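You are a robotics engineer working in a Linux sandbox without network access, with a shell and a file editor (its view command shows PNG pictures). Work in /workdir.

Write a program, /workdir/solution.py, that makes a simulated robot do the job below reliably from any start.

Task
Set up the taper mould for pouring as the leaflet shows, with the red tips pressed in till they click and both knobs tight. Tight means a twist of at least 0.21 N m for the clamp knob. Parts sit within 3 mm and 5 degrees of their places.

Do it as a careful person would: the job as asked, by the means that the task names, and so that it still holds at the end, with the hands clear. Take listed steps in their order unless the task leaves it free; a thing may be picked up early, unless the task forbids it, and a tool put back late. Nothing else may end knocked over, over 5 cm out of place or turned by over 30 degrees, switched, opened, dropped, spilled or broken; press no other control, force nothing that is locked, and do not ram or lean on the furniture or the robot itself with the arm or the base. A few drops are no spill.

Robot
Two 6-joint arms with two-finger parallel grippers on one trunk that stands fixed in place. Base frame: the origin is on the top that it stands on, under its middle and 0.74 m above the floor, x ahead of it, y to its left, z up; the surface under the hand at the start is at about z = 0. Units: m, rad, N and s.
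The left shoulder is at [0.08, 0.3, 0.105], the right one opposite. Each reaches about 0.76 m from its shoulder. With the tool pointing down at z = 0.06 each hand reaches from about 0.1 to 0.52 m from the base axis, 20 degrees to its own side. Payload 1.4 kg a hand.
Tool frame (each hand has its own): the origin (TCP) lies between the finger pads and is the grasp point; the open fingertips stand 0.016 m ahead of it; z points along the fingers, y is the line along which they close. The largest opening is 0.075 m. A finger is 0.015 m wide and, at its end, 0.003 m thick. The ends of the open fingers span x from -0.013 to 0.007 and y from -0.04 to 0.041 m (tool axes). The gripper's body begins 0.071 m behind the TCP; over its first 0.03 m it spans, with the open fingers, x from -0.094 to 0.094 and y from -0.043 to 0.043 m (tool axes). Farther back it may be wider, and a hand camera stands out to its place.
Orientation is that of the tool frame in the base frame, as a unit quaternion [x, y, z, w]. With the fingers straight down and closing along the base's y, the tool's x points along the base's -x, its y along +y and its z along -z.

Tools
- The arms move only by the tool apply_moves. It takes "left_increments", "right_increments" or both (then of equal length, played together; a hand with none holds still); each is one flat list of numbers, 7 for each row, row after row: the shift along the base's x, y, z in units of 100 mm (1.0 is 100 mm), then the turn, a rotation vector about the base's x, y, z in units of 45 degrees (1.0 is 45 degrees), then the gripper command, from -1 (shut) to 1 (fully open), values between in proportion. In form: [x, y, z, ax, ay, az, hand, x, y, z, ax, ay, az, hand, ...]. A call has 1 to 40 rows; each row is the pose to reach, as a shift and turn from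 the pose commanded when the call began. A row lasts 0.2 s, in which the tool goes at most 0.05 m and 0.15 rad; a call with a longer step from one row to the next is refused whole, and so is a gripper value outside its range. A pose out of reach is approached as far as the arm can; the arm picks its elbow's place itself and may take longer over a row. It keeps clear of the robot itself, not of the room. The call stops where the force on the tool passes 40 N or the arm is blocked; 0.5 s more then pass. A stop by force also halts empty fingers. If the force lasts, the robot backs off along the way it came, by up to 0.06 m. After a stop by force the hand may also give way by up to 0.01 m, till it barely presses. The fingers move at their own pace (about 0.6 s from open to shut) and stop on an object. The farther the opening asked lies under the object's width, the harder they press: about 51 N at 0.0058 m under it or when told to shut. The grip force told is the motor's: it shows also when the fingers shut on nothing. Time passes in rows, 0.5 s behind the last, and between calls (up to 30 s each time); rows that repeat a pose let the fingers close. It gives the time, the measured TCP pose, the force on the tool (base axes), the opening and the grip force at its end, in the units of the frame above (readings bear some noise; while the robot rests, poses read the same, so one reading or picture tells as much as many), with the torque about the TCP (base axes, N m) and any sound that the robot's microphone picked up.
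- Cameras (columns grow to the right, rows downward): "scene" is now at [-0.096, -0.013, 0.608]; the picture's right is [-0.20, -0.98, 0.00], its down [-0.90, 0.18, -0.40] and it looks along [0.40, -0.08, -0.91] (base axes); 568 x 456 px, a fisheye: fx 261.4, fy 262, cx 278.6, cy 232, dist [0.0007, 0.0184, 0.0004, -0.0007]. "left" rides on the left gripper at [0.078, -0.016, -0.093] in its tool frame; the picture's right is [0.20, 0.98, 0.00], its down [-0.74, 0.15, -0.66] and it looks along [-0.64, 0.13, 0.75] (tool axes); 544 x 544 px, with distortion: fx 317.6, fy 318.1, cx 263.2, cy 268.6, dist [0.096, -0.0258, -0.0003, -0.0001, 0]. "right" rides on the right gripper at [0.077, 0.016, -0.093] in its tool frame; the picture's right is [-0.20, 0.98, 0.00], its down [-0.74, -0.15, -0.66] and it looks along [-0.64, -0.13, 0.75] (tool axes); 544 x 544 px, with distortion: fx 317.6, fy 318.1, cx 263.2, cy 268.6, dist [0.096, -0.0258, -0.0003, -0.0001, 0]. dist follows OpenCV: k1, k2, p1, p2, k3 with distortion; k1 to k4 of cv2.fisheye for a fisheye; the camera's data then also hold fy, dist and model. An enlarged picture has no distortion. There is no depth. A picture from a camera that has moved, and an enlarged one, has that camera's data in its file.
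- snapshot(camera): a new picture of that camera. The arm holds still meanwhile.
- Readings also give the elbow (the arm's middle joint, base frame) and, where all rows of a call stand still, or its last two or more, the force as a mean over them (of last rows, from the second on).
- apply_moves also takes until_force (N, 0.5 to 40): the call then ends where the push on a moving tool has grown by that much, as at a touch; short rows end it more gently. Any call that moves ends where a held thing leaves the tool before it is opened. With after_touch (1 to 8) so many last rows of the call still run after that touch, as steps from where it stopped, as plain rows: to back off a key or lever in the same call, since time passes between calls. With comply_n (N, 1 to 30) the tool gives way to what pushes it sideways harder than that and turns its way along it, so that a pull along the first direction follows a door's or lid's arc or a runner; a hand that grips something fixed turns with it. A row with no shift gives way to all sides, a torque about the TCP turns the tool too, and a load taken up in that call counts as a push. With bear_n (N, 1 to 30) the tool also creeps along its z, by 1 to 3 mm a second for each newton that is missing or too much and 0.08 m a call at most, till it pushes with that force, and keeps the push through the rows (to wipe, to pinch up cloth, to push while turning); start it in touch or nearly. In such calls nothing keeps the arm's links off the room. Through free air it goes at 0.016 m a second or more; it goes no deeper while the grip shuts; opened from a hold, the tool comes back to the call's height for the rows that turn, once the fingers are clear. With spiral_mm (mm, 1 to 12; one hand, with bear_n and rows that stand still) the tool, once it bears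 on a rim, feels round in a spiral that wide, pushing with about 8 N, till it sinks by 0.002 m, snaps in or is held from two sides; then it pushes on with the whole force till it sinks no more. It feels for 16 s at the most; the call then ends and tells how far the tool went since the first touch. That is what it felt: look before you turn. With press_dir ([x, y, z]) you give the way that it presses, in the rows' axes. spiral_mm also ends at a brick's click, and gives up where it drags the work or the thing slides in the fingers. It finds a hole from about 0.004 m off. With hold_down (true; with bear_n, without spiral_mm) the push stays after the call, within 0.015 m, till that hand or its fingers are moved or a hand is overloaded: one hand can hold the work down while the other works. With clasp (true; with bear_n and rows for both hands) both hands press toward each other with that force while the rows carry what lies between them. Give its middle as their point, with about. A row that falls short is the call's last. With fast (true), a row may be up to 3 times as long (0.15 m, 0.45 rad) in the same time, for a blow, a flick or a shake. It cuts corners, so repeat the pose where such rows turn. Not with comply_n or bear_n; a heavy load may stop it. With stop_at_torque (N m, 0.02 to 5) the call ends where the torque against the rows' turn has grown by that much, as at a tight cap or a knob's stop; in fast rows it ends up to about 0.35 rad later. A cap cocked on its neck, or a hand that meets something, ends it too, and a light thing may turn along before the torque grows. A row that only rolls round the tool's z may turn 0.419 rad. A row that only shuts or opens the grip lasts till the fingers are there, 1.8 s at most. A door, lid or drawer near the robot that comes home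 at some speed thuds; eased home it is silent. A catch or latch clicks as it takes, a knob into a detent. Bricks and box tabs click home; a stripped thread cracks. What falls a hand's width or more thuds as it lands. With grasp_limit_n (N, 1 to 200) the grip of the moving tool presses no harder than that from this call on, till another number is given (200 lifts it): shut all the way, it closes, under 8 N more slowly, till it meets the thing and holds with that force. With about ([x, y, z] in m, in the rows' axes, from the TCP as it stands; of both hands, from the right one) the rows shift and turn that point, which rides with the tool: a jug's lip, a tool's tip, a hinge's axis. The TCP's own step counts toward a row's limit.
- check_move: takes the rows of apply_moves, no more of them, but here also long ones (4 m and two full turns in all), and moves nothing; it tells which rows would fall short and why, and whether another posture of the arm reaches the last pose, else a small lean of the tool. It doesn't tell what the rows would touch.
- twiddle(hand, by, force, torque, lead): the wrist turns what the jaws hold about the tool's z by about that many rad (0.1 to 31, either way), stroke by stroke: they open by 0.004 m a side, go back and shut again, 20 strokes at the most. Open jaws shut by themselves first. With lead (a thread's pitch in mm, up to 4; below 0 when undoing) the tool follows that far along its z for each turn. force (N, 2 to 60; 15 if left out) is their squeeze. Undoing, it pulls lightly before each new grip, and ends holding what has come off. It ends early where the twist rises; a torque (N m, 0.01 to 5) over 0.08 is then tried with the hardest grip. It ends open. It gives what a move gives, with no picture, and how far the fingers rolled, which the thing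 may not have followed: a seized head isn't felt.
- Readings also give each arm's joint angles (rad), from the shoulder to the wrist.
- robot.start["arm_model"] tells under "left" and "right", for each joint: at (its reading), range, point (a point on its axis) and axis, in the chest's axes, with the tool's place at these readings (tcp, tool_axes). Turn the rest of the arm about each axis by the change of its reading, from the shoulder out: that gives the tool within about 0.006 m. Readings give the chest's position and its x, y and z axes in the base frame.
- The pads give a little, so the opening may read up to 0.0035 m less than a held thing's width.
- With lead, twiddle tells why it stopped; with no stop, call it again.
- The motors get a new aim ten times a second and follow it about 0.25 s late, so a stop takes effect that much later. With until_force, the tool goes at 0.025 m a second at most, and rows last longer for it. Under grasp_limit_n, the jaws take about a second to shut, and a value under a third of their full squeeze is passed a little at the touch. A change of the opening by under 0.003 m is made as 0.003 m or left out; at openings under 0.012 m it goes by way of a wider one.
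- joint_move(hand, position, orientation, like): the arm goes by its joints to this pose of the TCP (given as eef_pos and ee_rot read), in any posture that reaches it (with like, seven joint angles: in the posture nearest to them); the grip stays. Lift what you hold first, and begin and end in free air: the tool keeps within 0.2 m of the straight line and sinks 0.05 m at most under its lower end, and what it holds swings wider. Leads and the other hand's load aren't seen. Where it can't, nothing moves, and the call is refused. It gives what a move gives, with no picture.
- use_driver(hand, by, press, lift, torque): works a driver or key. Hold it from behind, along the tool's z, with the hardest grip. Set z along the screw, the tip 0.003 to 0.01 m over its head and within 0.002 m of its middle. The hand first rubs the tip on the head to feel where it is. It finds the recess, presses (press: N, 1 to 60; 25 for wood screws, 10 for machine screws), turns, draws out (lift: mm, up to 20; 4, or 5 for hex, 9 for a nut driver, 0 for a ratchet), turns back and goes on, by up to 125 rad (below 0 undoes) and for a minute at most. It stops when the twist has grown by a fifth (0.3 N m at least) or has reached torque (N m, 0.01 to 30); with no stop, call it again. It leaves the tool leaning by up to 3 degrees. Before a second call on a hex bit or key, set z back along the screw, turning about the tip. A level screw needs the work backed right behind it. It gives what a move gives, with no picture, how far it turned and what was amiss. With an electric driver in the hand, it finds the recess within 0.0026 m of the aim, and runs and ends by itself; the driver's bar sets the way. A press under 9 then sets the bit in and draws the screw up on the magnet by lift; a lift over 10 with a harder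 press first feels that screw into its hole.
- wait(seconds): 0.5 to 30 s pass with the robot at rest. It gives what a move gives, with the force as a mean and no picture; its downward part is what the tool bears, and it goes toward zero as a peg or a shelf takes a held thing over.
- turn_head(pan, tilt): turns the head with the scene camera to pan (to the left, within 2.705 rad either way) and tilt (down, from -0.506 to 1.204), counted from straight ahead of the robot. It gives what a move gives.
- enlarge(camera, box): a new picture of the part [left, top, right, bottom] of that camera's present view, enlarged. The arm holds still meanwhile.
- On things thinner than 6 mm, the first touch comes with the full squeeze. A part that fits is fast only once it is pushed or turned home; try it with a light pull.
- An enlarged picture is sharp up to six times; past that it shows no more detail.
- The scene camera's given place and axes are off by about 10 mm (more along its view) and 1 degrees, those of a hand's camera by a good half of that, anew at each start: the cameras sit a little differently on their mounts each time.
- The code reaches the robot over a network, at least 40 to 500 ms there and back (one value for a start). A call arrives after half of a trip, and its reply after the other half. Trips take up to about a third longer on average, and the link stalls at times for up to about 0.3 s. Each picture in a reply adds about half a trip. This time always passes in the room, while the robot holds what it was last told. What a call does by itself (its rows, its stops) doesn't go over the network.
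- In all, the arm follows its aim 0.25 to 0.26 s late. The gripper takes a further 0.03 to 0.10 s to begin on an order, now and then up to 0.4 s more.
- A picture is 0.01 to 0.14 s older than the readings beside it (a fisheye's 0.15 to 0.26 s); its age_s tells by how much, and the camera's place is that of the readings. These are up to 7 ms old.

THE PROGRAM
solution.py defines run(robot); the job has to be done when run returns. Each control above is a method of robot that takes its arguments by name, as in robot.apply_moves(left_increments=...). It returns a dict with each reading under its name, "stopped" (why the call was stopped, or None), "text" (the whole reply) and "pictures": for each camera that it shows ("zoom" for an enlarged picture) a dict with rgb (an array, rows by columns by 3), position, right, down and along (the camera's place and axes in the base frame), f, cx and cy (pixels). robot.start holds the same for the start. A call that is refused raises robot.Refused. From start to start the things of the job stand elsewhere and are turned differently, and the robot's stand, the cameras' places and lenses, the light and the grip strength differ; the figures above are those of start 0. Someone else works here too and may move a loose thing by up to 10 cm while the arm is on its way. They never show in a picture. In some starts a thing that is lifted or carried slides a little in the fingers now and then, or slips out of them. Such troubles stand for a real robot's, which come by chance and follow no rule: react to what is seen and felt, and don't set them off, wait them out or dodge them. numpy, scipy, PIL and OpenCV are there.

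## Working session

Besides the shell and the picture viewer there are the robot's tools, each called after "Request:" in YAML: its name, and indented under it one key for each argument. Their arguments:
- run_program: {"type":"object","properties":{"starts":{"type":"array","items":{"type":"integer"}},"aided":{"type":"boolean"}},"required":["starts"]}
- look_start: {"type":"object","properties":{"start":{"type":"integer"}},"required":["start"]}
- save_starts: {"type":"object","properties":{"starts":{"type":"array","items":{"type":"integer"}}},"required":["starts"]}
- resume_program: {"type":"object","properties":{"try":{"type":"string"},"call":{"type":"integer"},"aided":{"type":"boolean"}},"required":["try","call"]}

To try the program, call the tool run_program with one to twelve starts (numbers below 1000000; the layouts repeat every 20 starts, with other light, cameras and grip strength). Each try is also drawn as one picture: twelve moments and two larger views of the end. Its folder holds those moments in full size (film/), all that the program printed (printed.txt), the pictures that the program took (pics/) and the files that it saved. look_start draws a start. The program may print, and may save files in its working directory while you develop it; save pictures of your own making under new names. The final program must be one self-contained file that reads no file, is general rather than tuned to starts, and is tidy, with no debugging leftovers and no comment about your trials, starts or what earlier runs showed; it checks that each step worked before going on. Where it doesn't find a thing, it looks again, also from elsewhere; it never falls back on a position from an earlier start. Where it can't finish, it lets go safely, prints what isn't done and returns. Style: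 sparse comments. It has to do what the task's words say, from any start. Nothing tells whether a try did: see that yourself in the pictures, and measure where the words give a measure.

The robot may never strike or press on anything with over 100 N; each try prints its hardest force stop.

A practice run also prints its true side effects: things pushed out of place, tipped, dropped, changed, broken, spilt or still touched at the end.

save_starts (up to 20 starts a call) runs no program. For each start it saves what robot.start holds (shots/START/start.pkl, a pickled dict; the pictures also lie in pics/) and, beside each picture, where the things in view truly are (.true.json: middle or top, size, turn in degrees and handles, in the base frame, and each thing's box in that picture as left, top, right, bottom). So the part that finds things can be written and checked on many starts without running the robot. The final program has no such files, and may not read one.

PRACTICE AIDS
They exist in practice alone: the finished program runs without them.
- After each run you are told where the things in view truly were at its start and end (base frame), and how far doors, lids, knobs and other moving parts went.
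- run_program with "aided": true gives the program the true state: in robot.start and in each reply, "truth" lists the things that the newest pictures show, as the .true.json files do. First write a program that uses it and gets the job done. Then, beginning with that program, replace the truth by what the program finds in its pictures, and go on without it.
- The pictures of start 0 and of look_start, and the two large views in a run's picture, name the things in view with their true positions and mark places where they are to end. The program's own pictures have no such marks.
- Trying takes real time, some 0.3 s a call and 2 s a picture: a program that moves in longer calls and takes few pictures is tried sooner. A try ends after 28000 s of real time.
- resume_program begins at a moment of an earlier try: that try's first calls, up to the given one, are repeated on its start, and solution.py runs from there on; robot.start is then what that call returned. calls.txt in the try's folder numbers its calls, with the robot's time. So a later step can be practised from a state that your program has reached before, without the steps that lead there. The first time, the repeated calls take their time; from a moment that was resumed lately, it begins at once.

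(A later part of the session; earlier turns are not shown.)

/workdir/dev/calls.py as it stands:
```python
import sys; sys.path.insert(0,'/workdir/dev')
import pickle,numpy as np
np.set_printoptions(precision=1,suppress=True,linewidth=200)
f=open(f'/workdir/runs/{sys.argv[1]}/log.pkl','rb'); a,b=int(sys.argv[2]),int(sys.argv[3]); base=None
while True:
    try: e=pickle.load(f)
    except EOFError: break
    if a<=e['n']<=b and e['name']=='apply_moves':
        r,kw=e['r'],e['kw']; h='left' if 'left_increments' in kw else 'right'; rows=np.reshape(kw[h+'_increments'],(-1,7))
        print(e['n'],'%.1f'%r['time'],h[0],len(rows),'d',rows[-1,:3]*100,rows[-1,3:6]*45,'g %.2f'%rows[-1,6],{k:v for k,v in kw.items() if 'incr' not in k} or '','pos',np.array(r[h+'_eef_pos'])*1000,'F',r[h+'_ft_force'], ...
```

```bash
cd /workdir
grep -h "SCREWED\|CLAMP\|tighten\|pull\|engage\|knob at" runs/033_start41/notes.txt | cut -c1-200 | head -90
```

```text
[455 691s] engage [-12.1 -11.3  -1. ] [ -2.7   0.5 -69.7] F [-2.7, -4.6, -0.7] Mz 0.09 gap 25.8 
[456 694s] pull [-12.3 -11.2   0.3] [ -2.8   0.5 -69.7] F [-2.4, -7.4, -11.5] Mz -0.03 gap 25.8 
[462 711s]   knob at [-148.     -0.11  129.76] reckoned 129.6554866431611
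[474 762s]   knob at [-148.01   -0.09  127.34] reckoned 127.30839188070495
[486 813s]   knob at [-148.04   -0.07  124.99] reckoned 124.95904219477191
[491 839s] SCREWED False 123.89976319735335 turned 1793.0020279925614
[514 880s] engage [-12.5 -11.5  -1. ] [ -3.5   1.2 -68.9] F [2.7, -5.7, -1.0] Mz 0.05 gap 25.1 
[515 882s] pull [-13.2 -11.3  -0.5] [ -3.4   1.4 -69.6] F [3.3, -5.9, -9.2] Mz 0.02 gap 25.1 
[521 900s]   knob at [147.9    0.12 129.95] reckoned 129.65584321557088
[533 957s]   knob at [147.83  -0.15 127.48] reckoned 127.31137925972291
[545 1015s]   knob at [147.91  -0.03 125.24] reckoned 124.97123664734353
[556 1094s] SCREWED False 122.70095346590487 turned 2138.129600577415
[558 1099s] ==== CLAMP left cost 3.3 lean 30 [-148.     0.   123.9]
[569 1134s]   knob at [-148.13   -0.13  123.28] reckoned 123.43241136650869
[575 1163s]   tighten 55.3 55.5 0.09 31.9 
[576 1164s]   tighten 52.2 52.7 0.07 31.9 
[577 1166s]   tighten 49.2 50.0 0.13 31.9 
[578 1167s]   tighten 46.3 46.8 0.12 31.9 
[583 1175s]   tighten 55.2 55.6 0.07 31.6 
[584 1176s]   tighten 52.1 52.9 0.08 31.6 
[585 1177s]   tighten 49.1 50.1 0.17 31.8 
[586 1178s]   tighten 46.5 47.3 0.13 31.6 
[587 1180s]   tighten 43.7 44.5 0.15 31.6 
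[588 1181s]   tighten 41.0 42.2 0.16 31.6 
[589 1182s]   tighten 38.3 39.4 0.17 31.6 
[590 1184s]   tighten 35.8 37.1 0.18 31.6 
[591 1185s]   tighten 33.3 34.6 0.12 31.6 
[596 1193s]   tighten 56.9 57.1 0.1 31.9 
[597 1194s]   tighten 53.8 54.0 0.14 31.9 
[598 1195s]   tighten 51.0 51.4 0.09 31.9 
[599 1196s]   tighten 48.0 49.4 0.17 31.9 
[600 1198s]   tighten 45.4 46.8 0.14 31.9 
[605 1205s]   tighten 59.3 60.5 0.08 31.6 
[606 1206s]   tighten 56.2 57.6 0.05 31.6 
[607 1207s]   tighten 53.2 54.8 0.02 31.6 
[608 1208s]   tighten 50.1 52.5 0.4 31.6 
[609 1210s]   tighten 49.2 52.3 0.33 31.6 
[610 1211s]   tighten 47.7 51.5 0.54 31.6 
[611 1212s] SCREWED True 122.65623112912206 turned 358.1372356506107
[613 1217s] ==== CLAMP right cost 4.4 lean 30 [148.    0.  122.7]
[624 1238s]   tighten 59.7 60.4 0.07 31.9 
[625 1239s]   tighten 56.7 57.6 0.08 31.9 
[626 1240s]   tighten 53.6 54.9 0.15 31.9 
[627 1242s]   tighten 50.9 52.2 0.14 31.9 
[628 1243s]   tighten 48.1 49.3 0.28 31.9 
[629 1244s]   tighten 46.4 48.2 0.2 31.9 
[630 1245s]   tighten 44.0 45.7 0.16 31.9 
[631 1247s]   tighten 41.4 42.2 0.12 31.9 
[635 1250s]   knob at [147.92   0.01 122.63] reckoned 122.60825467159191
[638 1255s]   tighten 63.0 65.6 0.21 31.6 
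[639 1256s]   tighten 60.8 62.8 0.19 31.6 
[640 1258s]   tighten 58.3 60.7 0.2 31.6 
[641 1259s]   tighten 56.0 57.6 0.15 31.6 
[642 1260s]   tighten 53.3 54.9 0.14 31.6 
[643 1261s]   tighten 50.5 52.6 0.2 31.6 
[644 1262s]   tighten 48.2 50.2 0.17 31.6 
[645 1264s]   tighten 45.6 48.1 0.24 31.6 
[646 1265s]   tighten 43.5 45.6 0.25 31.399999999999995 
[647 1266s]   tighten 41.5 43.3 0.21 31.399999999999995 
[648 1267s]   tighten 39.3 41.6 0.26 31.399999999999995 
[649 1268s]   tighten 37.3 39.5 0.26 31.399999999999995 
[650 1270s]   tighten 35.4 37.6 0.22 31.399999999999995 
[651 1271s]   tighten 33.2 35.3 0.22 31.399999999999995 
[652 1272s]   tighten 31.0 32.7 0.23 31.399999999999995 
[653 1273s]   tighten 28.8 30.7 0.21 31.399999999999995 
[654 1274s]   tighten 26.6 28.4 0.19 31.399999999999995 
[655 1276s]   tighten 24.1 26.2 0.19 31.399999999999995 
[656 1277s]   tighten 21.7 24.0 0.22 31.399999999999995 
[657 1278s]   tighten 19.5 21.4 0.21 31.399999999999995 
[658 1279s]   tighten 17.2 19.5 0.27 31.399999999999995 
[659 1280s]   tighten 15.4 18.0 0.31 31.399999999999995 
[660 1282s]   tighten 13.8 16.5 0.31 31.399999999999995 
[661 1283s]   tighten 12.2 14.9 0.33 31.399999999999995 
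[662 1284s]   tighten 10.8 13.5 0.3 31.399999999999995 
[663 1285s]   tighten 9.1 11.6 0.26 31.399999999999995 
[664 1286s]   tighten 7.2 9.6 0.33 31.399999999999995 
[665 1288s]   tighten 5.8 8.7 0.31 31.399999999999995 
[666 1289s]   tighten 4.2 6.8 0.32 31.399999999999995 
[667 1290s]   tighten 2.7 5.6 0.36 31.399999999999995 
[668 1291s]   tighten 1.4 4.0 0.37 31.399999999999995 
[669 1292s]   tighten 0.3 3.3 0.35 31.399999999999995 
[670 1294s]   tighten -1.0 1.1 0.34 31.399999999999995 
[671 1295s]   tighten -2.4 0.3 0.33 31.399999999999995 
[672 1296s]   tighten -3.8 -1.3 0.29 31.399999999999995 
[673 1297s]   tighten -5.6 -2.8 0.33 31.399999999999995 
[674 1298s]   tighten -7.0 -4.5 0.29 31.399999999999995 
[675 1300s]   tighten -8.7 -6.3 0.36 31.399999999999995 
[676 1301s]   tighten -9.9 -7.5 0.31 31.399999999999995 
[677 1302s]   tighten -11.5 -9.0 0.37 31.399999999999995 
[678 1303s]   tighten -12.7 -10.0 0.37 31.399999999999995 
```

```bash
cd /workdir && for s in 40 52 51 42 43 45 46 47 49; do echo == $s; grep -h "SCREWED" runs/033_start$s/notes.txt | cut -c1-120; grep -h " pull \| engage " runs/033_start$s/notes.txt | awk '{print $1,$3,$4,$5,$6,$7}' | tr '\n' ';'; echo; done; grep -h "heard" runs/033*/notes.txt | grep -o "heard[^']*" | sort | uniq -c
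```

```text
== 40
[566 1031s] SCREWED False 123.90125514243412 turned 1792.4553915690472
[630 1292s] SCREWED False 122.69981729941867 turned 2139.8957186297876
[690 1432s] SCREWED True 122.62300494076715 turned 368.13605808008714
[802 1601s] SCREWED True 122.12986144735174 turned 164.14728539527522
[815 1632s] SCREWED True 122.61140384224386 turned 3.341116374706576
[530 engage [-12.1 -11. 0.1] [;[531 pull [-12.7 -10.5 0.6] [;[588 engage [ 5.1 6.2 -1.1];[589 pull [ 4.9 5.5 -0.5];
== 52
[515 820s] SCREWED False 123.90294815230503 turned 1792.3943673397932
[584 1059s] SCREWED False 122.706412669667 turned 2140.775869933259
[648 1175s] SCREWED True 122.6307348426411 turned 366.3974331832111
[761 1314s] SCREWED True 122.09997890124724 turned 174.6529253048914
[777 1343s] SCREWED True 122.62268393353266 turned 2.3186618232298173
[479 engage [-16.5 0.7 -0.9] [;[480 pull [-16.4 1.5 -0.3] [;[538 engage [-8.9 2.2 0.4] [;[539 pull [-8.8 2.5 1.3] [;
== 51
[583 910s] SCREWED False 123.89853987975778 turned 1793.5046708949137
[650 1167s] SCREWED False 122.702968155317 turned 2138.3366217392086
[706 1278s] SCREWED True 122.66526817040045 turned 355.1822522949112
[805 1399s] SCREWED True 122.17589188027462 turned 151.79796721220117
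[821 1428s] SCREWED True 122.65771197077204 turned 2.176185492980043
[547 engage [-11.8 -12.6 -0.6] [;[548 pull [-12.5 -12.2 -0.4] [;[607 engage [ -9.6 -11.5 -1.3];[608 pull [-10.2 -11.3 -0.9] [;
== 42
[588 1060s] SCREWED False 123.89965565745355 turned 1793.2290683881213
[652 1321s] SCREWED False 122.70123610951985 turned 2138.4071715053697
[711 1452s] SCREWED True 122.65894871391143 turned 357.32359974012866
[816 1607s] SCREWED True 122.10684189310054 turned 171.18553432876158
[831 1637s] SCREWED True 122.65153295740552 turned 2.135737873702137
[552 engage [-11.4 -10.9 -0.6] [;[553 pull [-12.1 -11.1 0.6] [;[610 engage [ -2.7 -19.6 -1.2];[611 pull [ -3.3 -19.8 -1.1];
== 43
[484 752s] SCREWED False 123.90009352231765 turned 1794.4676665681452
[572 1008s] SCREWED False 122.70303468897562 turned 2183.39951187314
[620 1107s] SCREWED True 122.58355954819278 turned 379.1617845479633
[710 1212s] SCREWED True 122.17265825338197 turned 152.74841345097332
[725 1239s] SCREWED True 122.57475975530457 turned 2.5343403518025553
[448 engage [-1. -0. -1.2] [;[449 pull [-1.5 0. -0.4] [;[510 engage [-11.4 3.6 0. ];[511 pull [-11.6 3.3 1.3] [;
== 45
[673 994s] SCREWED False 123.90177945893478 turned 1792.3892155985757
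[737 1256s] SCREWED False 122.70324780581457 turned 2137.3416520419164
[769 1340s] SCREWED True 122.83962457224519 turned 305.90060736660257
[870 1474s] SCREWED True 122.09262501772204 turned 175.85936297064774
[883 1499s] SCREWED True 122.83354487331329 turned 1.7509532923885016
[637 engage [17.3 -0.6 -1.4] [;[638 pull [17.4 -0.5 -0.2] [;[695 engage [-17.5 1.4 -0.8] [;[696 pull [-17.9 2.3 -0.7] [;
== 46
[886 952s] SCREWED False 123.90183171981745 turned 1793.7103255644076
[952 1185s] SCREWED False 122.70321949763274 turned 2138.0715184154956
[999 1284s] SCREWED True 122.69382371044634 turned 347.90630669888407
[1112 1409s] SCREWED True 122.08420492509094 turned 178.2761968920363
[1127 1433s] SCREWED True 122.6851151338 turned 2.5080700741453295
[850 engage [ 1. -0.6 -0.8];[851 pull [ 1.1 -0.7 -0.2];[910 engage [ -1.1 -17.4 -0.6];[911 pull [ -1.6 -17.6 0.5];
== 47
[499 779s] SCREWED False 123.8994754393882 turned 1794.600066936814
[565 1027s] SCREWED False 122.70115228081404 turned 2138.974336573704
[601 1105s] SCREWED True 122.94154263524415 turned 275.8846475934868
[682 1206s] SCREWED True 122.08681341591091 turned 176.92959309210065
[699 1232s] SCREWED True 122.92998020617169 turned 3.329979572865849
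[463 engage [ 0.8 -0. -1.8];[464 pull [ 0.9 -0.1 -1.4];[523 engage [ -0.2 -11. -1.7];[524 pull [ -0.4 -11.5 -1.3];
== 49
[501 841s] SCREWED False 123.90134555479027 turned 1838.5006516178773
[568 1086s] SCREWED False 122.70272347075804 turned 2137.7894462256136
[636 1216s] SCREWED True 122.6474032260832 turned 361.13539066763593
[741 1355s] SCREWED True 122.1236835009919 turned 166.76351129264998
[755 1381s] SCREWED True 122.64276081928986 turned 1.3370131564802712
[449 engage [ 4.3 10. -0.4];[450 pull [4.7 9.9 0.5] [;[526 engage [ 11. -12.1 -0.8];[527 pull [ 10.7 -12.5 -0.6];
     60 heard: snap
      1 heard: thud
```

```bash
cd /workdir && grep -n "PLAN knob" runs/033_start41/notes.txt; awk '/PLAN knob/{c++} c==1' runs/033_start41/notes.txt | head -60 | cut -c1-220; python3 dev/calls.py 033_start41 448 460
```

```text
553:[434 654s] ==== PLAN knob left cost 2.0 lean 38 -0.148
605:[495 847s] ==== PLAN knob right cost 2.0 lean 30 0.148
[434 654s] ==== PLAN knob left cost 2.0 lean 38 -0.148
[434 654s] travel left tries 0 cost 23 rows 20 hit 0.0
[436 662s]   see#254 left knob n=108 shown=1.00 share=0.75 chi=1 [ 0.9  0.6 -0.1] [ 0.1 -0.   0.1]
[436 662s]     knob [ 246.1 -178.2   12.3] yaw 12.4 tilt 0.0 sd [0.6 0.4 0.1]
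[438 664s]   see#255 left knob n=108 shown=1.00 share=0.61 chi=2 [ 0.7  0.2 -0. ] [-0.  -0.   0.1]
[438 664s] at grip [-0.9  -2.97 -1.19]
[440 667s]   see#256 left knob n=108 shown=1.00 share=0.55 chi=1 [-0.3 -0.   0.1] [-0.  0. -0.]
[440 667s] at grip [ 1.03 -0.94 -0.23]
[441 669s] shut 32.099999999999994 26.0
[443 671s]   see#257 left knob n=105 shown=0.97 share=0.53 chi=0 [0.1 0.1 0.1] [-0.1 -0.  -0. ]
[443 671s] in hand [-1.82 -0.14  0.72] [-0.06 -0.63 -0.12] gap 32.1
[443 671s] travel left tries 0 cost 16 rows 12 hit 0.0
[444 675s] strokes -80.21409131831525 77.34930234266113 135.0
[446 677s]   see#258 left base n=316 shown=0.60 share=0.52 chi=5 [-0.3  0.4 -1.1] [0.1 0.1 0. ]
[446 677s]   see#259 left knob n=105 shown=0.97 share=0.80 chi=1 [ 0.  -0.1 -0.1] [-0.1  0.  -0.1]
[447 677s]   see#260 left knob n=105 shown=0.97 share=0.76 chi=0 [0. 0. 0.] [-0.  -0.   0.1]
[448 677s]   see#261 scene base n=582 shown=0.97 share=0.77 chi=5 [-0.1  0.  -0.2] [ 0.1 -0.1  0. ]
[448 677s] hover [-1.  -0.  10.9] [ 0.1  0.2 -0.2] F [0.1, 0.3, 0.9] Mz 0.02 gap 32.1 
[449 681s]   land [ 0.1 -0.2 -0.1] [-0.2 -0.  -0.1] F [0.2, -0.8, 3.7] Mz 0.0 gap 32.1 
[450 682s]   lower 0 [-0.3 -0.6  0.1] [-0.5 -0.2 -0.2] F [0.4, -0.4, 5.0] Mz -0.03 gap 32.1 
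[452 683s]   see#262 left base n=276 shown=0.54 share=0.61 chi=9 [ 0.4  0.2 -0.6] [ 0.1  0.1 -0.1]
[452 683s]   see#263 left knob n=104 shown=0.96 share=0.79 chi=1 [ 0.  -0.1 -0.1] [ 0.3  0.1 -0.2]
[453 683s]   see#264 left knob n=105 shown=0.97 share=0.79 chi=1 [-0.   0.1  0.1] [0.2 0.  0. ]
[454 683s]   see#265 scene base n=580 shown=0.95 share=0.76 chi=6 [-0.1 -0.  -0.2] [ 0.1 -0.1 -0. ]
[454 683s] down [-0.   0.   0.5] [-0.1  0.  -0.3] F [-0.6, 1.7, -0.3] Mz 0.02 gap 32.1 
[455 691s] engage [-12.1 -11.3  -1. ] [ -2.7   0.5 -69.7] F [-2.7, -4.6, -0.7] Mz 0.09 gap 25.8 
[456 694s] pull [-12.3 -11.2   0.3] [ -2.8   0.5 -69.7] F [-2.4, -7.4, -11.5] Mz -0.03 gap 25.8 
[459 707s] stroke 0 z 130.13 yaw -68 [-3.4, 0.0, 0.5] 0.05 31.9 
[461 711s]   see#266 left base n=217 shown=0.35 share=0.66 chi=1 [-0.4 -0.1 -0.6] [-0.1  0.1  0. ]
[462 711s]   see#267 left knob n=106 shown=1.00 share=0.86 chi=3 [ 0.2 -0.   0.1] [  0.1  -0.1 -18.9]
[462 711s]   knob at [-148.     -0.11  129.76] reckoned 129.6554866431611
[463 718s] stroke 1 z 129.66 yaw -68 [-3.7, -1.2, 0.5] 0.09 31.8 
[465 728s] stroke 2 z 129.19 yaw -68 [-4.0, -0.1, -0.1] 0.06 31.9 
[467 737s] stroke 3 z 128.72 yaw -67 [-2.4, 0.7, -0.6] 0.07 31.9 
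[469 747s] stroke 4 z 128.25 yaw -68 [-1.0, -0.7, -0.6] 0.04 31.9 
[471 757s] stroke 5 z 127.78 yaw -68 [-0.8, -0.9, 0.4] 0.07 31.9 
[473 762s]   see#268 left base n=226 shown=0.36 share=0.69 chi=1 [-0.1  0.  -0.5] [-0.  0.  0.]
[474 762s]   see#269 left knob n=109 shown=1.00 share=0.83 chi=0 [ 0.1 -0.1  0. ] [ 0.  -0.  -0.3]
[474 762s]   knob at [-148.01   -0.09  127.34] reckoned 127.30839188070495
[475 768s] stroke 6 z 127.31 yaw -68 [-2.4, -0.7, 0.4] 0.03 31.9 
[477 778s] stroke 7 z 126.84 yaw -68 [-0.3, -0.3, 0.1] 0.03 31.9 
[479 787s] stroke 8 z 126.37 yaw -68 [-4.5, 1.1, 0.1] 0.08 31.8 
[481 798s] stroke 9 z 125.90 yaw -67 [-2.4, -0.6, -0.2] 0.06 31.9 
[483 808s] stroke 10 z 125.43 yaw -68 [-0.9, -0.9, -0.8] 0.08 31.8 
[485 813s]   see#270 left base n=222 shown=0.36 share=0.69 chi=1 [-0.3  0.2 -0.5] [-0.   0.1  0. ]
[486 813s]   see#271 left knob n=107 shown=1.00 share=0.83 chi=0 [-0.  -0.1  0. ] [-0.1 -0.1 -0.8]
[486 813s]   knob at [-148.04   -0.07  124.99] reckoned 124.95904219477191
[487 819s] stroke 11 z 124.96 yaw -68 [-4.1, 0.4, 0.3] 0.03 32.099999999999994 
[489 830s] stroke 12 z 124.49 yaw -68 [-3.6, -0.6, 0.5] 0.07 31.6 
[491 839s] stroke 13 z 124.02 yaw 34 [0.9, -2.4, 0.3] 0.05 32.099999999999994 
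[491 839s] SCREWED False 123.89976319735335 turned 1793.0020279925614
[493 843s] travel left tries 0 cost 12 rows 11 hit 0.0
449 680.8 l 7 d [ 0.7  2.3 -9. ] [ 0.  -0.9  0.8] g -1.00  pos [328.9  98.  165. ] F [0.2, -0.8, 3.7] M [0.05, 0.09, 0.0] gap 32.1 26.1 
450 681.8 l 1 d [-0.6 -1.5 -3. ] [-0.   0.5  0.2] g -1.00  pos [328.4  97.3 165.1] F [0.4, -0.4, 5.0] M [0.13, 0.17, -0.03] gap 32.1 26.1 
451 682.8 l 1 d [-0.6 -1.9  4.8] [-0.3 -0.2 -0.7] g -1.00  pos [328.3  97.1 165.2] F [-0.6, 1.7, -0.3] M [0.0, -0.02, 0.02] gap 32.1 25.6 
455 691.1 l 30 d [  2.    7.2 -15.3] [  5.    2.4 -68.7] g -1.00  pos [326.9  85.7 157.4] F [-2.7, -4.6, -0.7] M [-0.05, -0.17, 0.09] gap 25.8 26.2 
456 693.6 l 9 d [ 0.5 -0.7 18.6] [-1.3 -1.8  0.8] g -1.00  pos [326.6  85.8 158.6] F [-2.4, -7.4, -11.5] M [-0.08, -0.15, -0.03] gap 25.8 26.8 
457 695.6 l 6 d [ -4.    1.8 -12.2] [0.5 1.1 0. ] g -1.00  pos [327.1  85.4 158.2] F [1.4, -6.3, -0.5] M [0.03, 0.01, -0.03] gap 25.8 26.7 
458 700.4 l 19 d [ -0.4 -15.8   6.3] [ -6.7  -1.8 133.8] g 0.15  pos [326.2  90.4 161.9] F [-1.2, 2.9, -2.4] M [-0.02, 0.01, 0.0] gap 42.7 0.2 
459 706.6 l 18 d [ 5.5 13.  -6.6] [   6.8    1.3 -134.9] g -1.00 {'stop_at_torque': 0.2, 'grasp_limit_n': 30} pos [331.9 102.8 155.4] F [-3.4, 0.0, 0.5] M [0.1, -0.14, 0.05] gap 31.9 25.4 
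460 711.3 l 18 d [ -5.5 -13.    6.2] [ -6.8  -1.2 134.9] g 0.15  pos [326.1  90.5 161.6] F [0.4, 2.2, -1.4] M [-0.04, 0.0, -0.04] gap 42.8 0.0 
```

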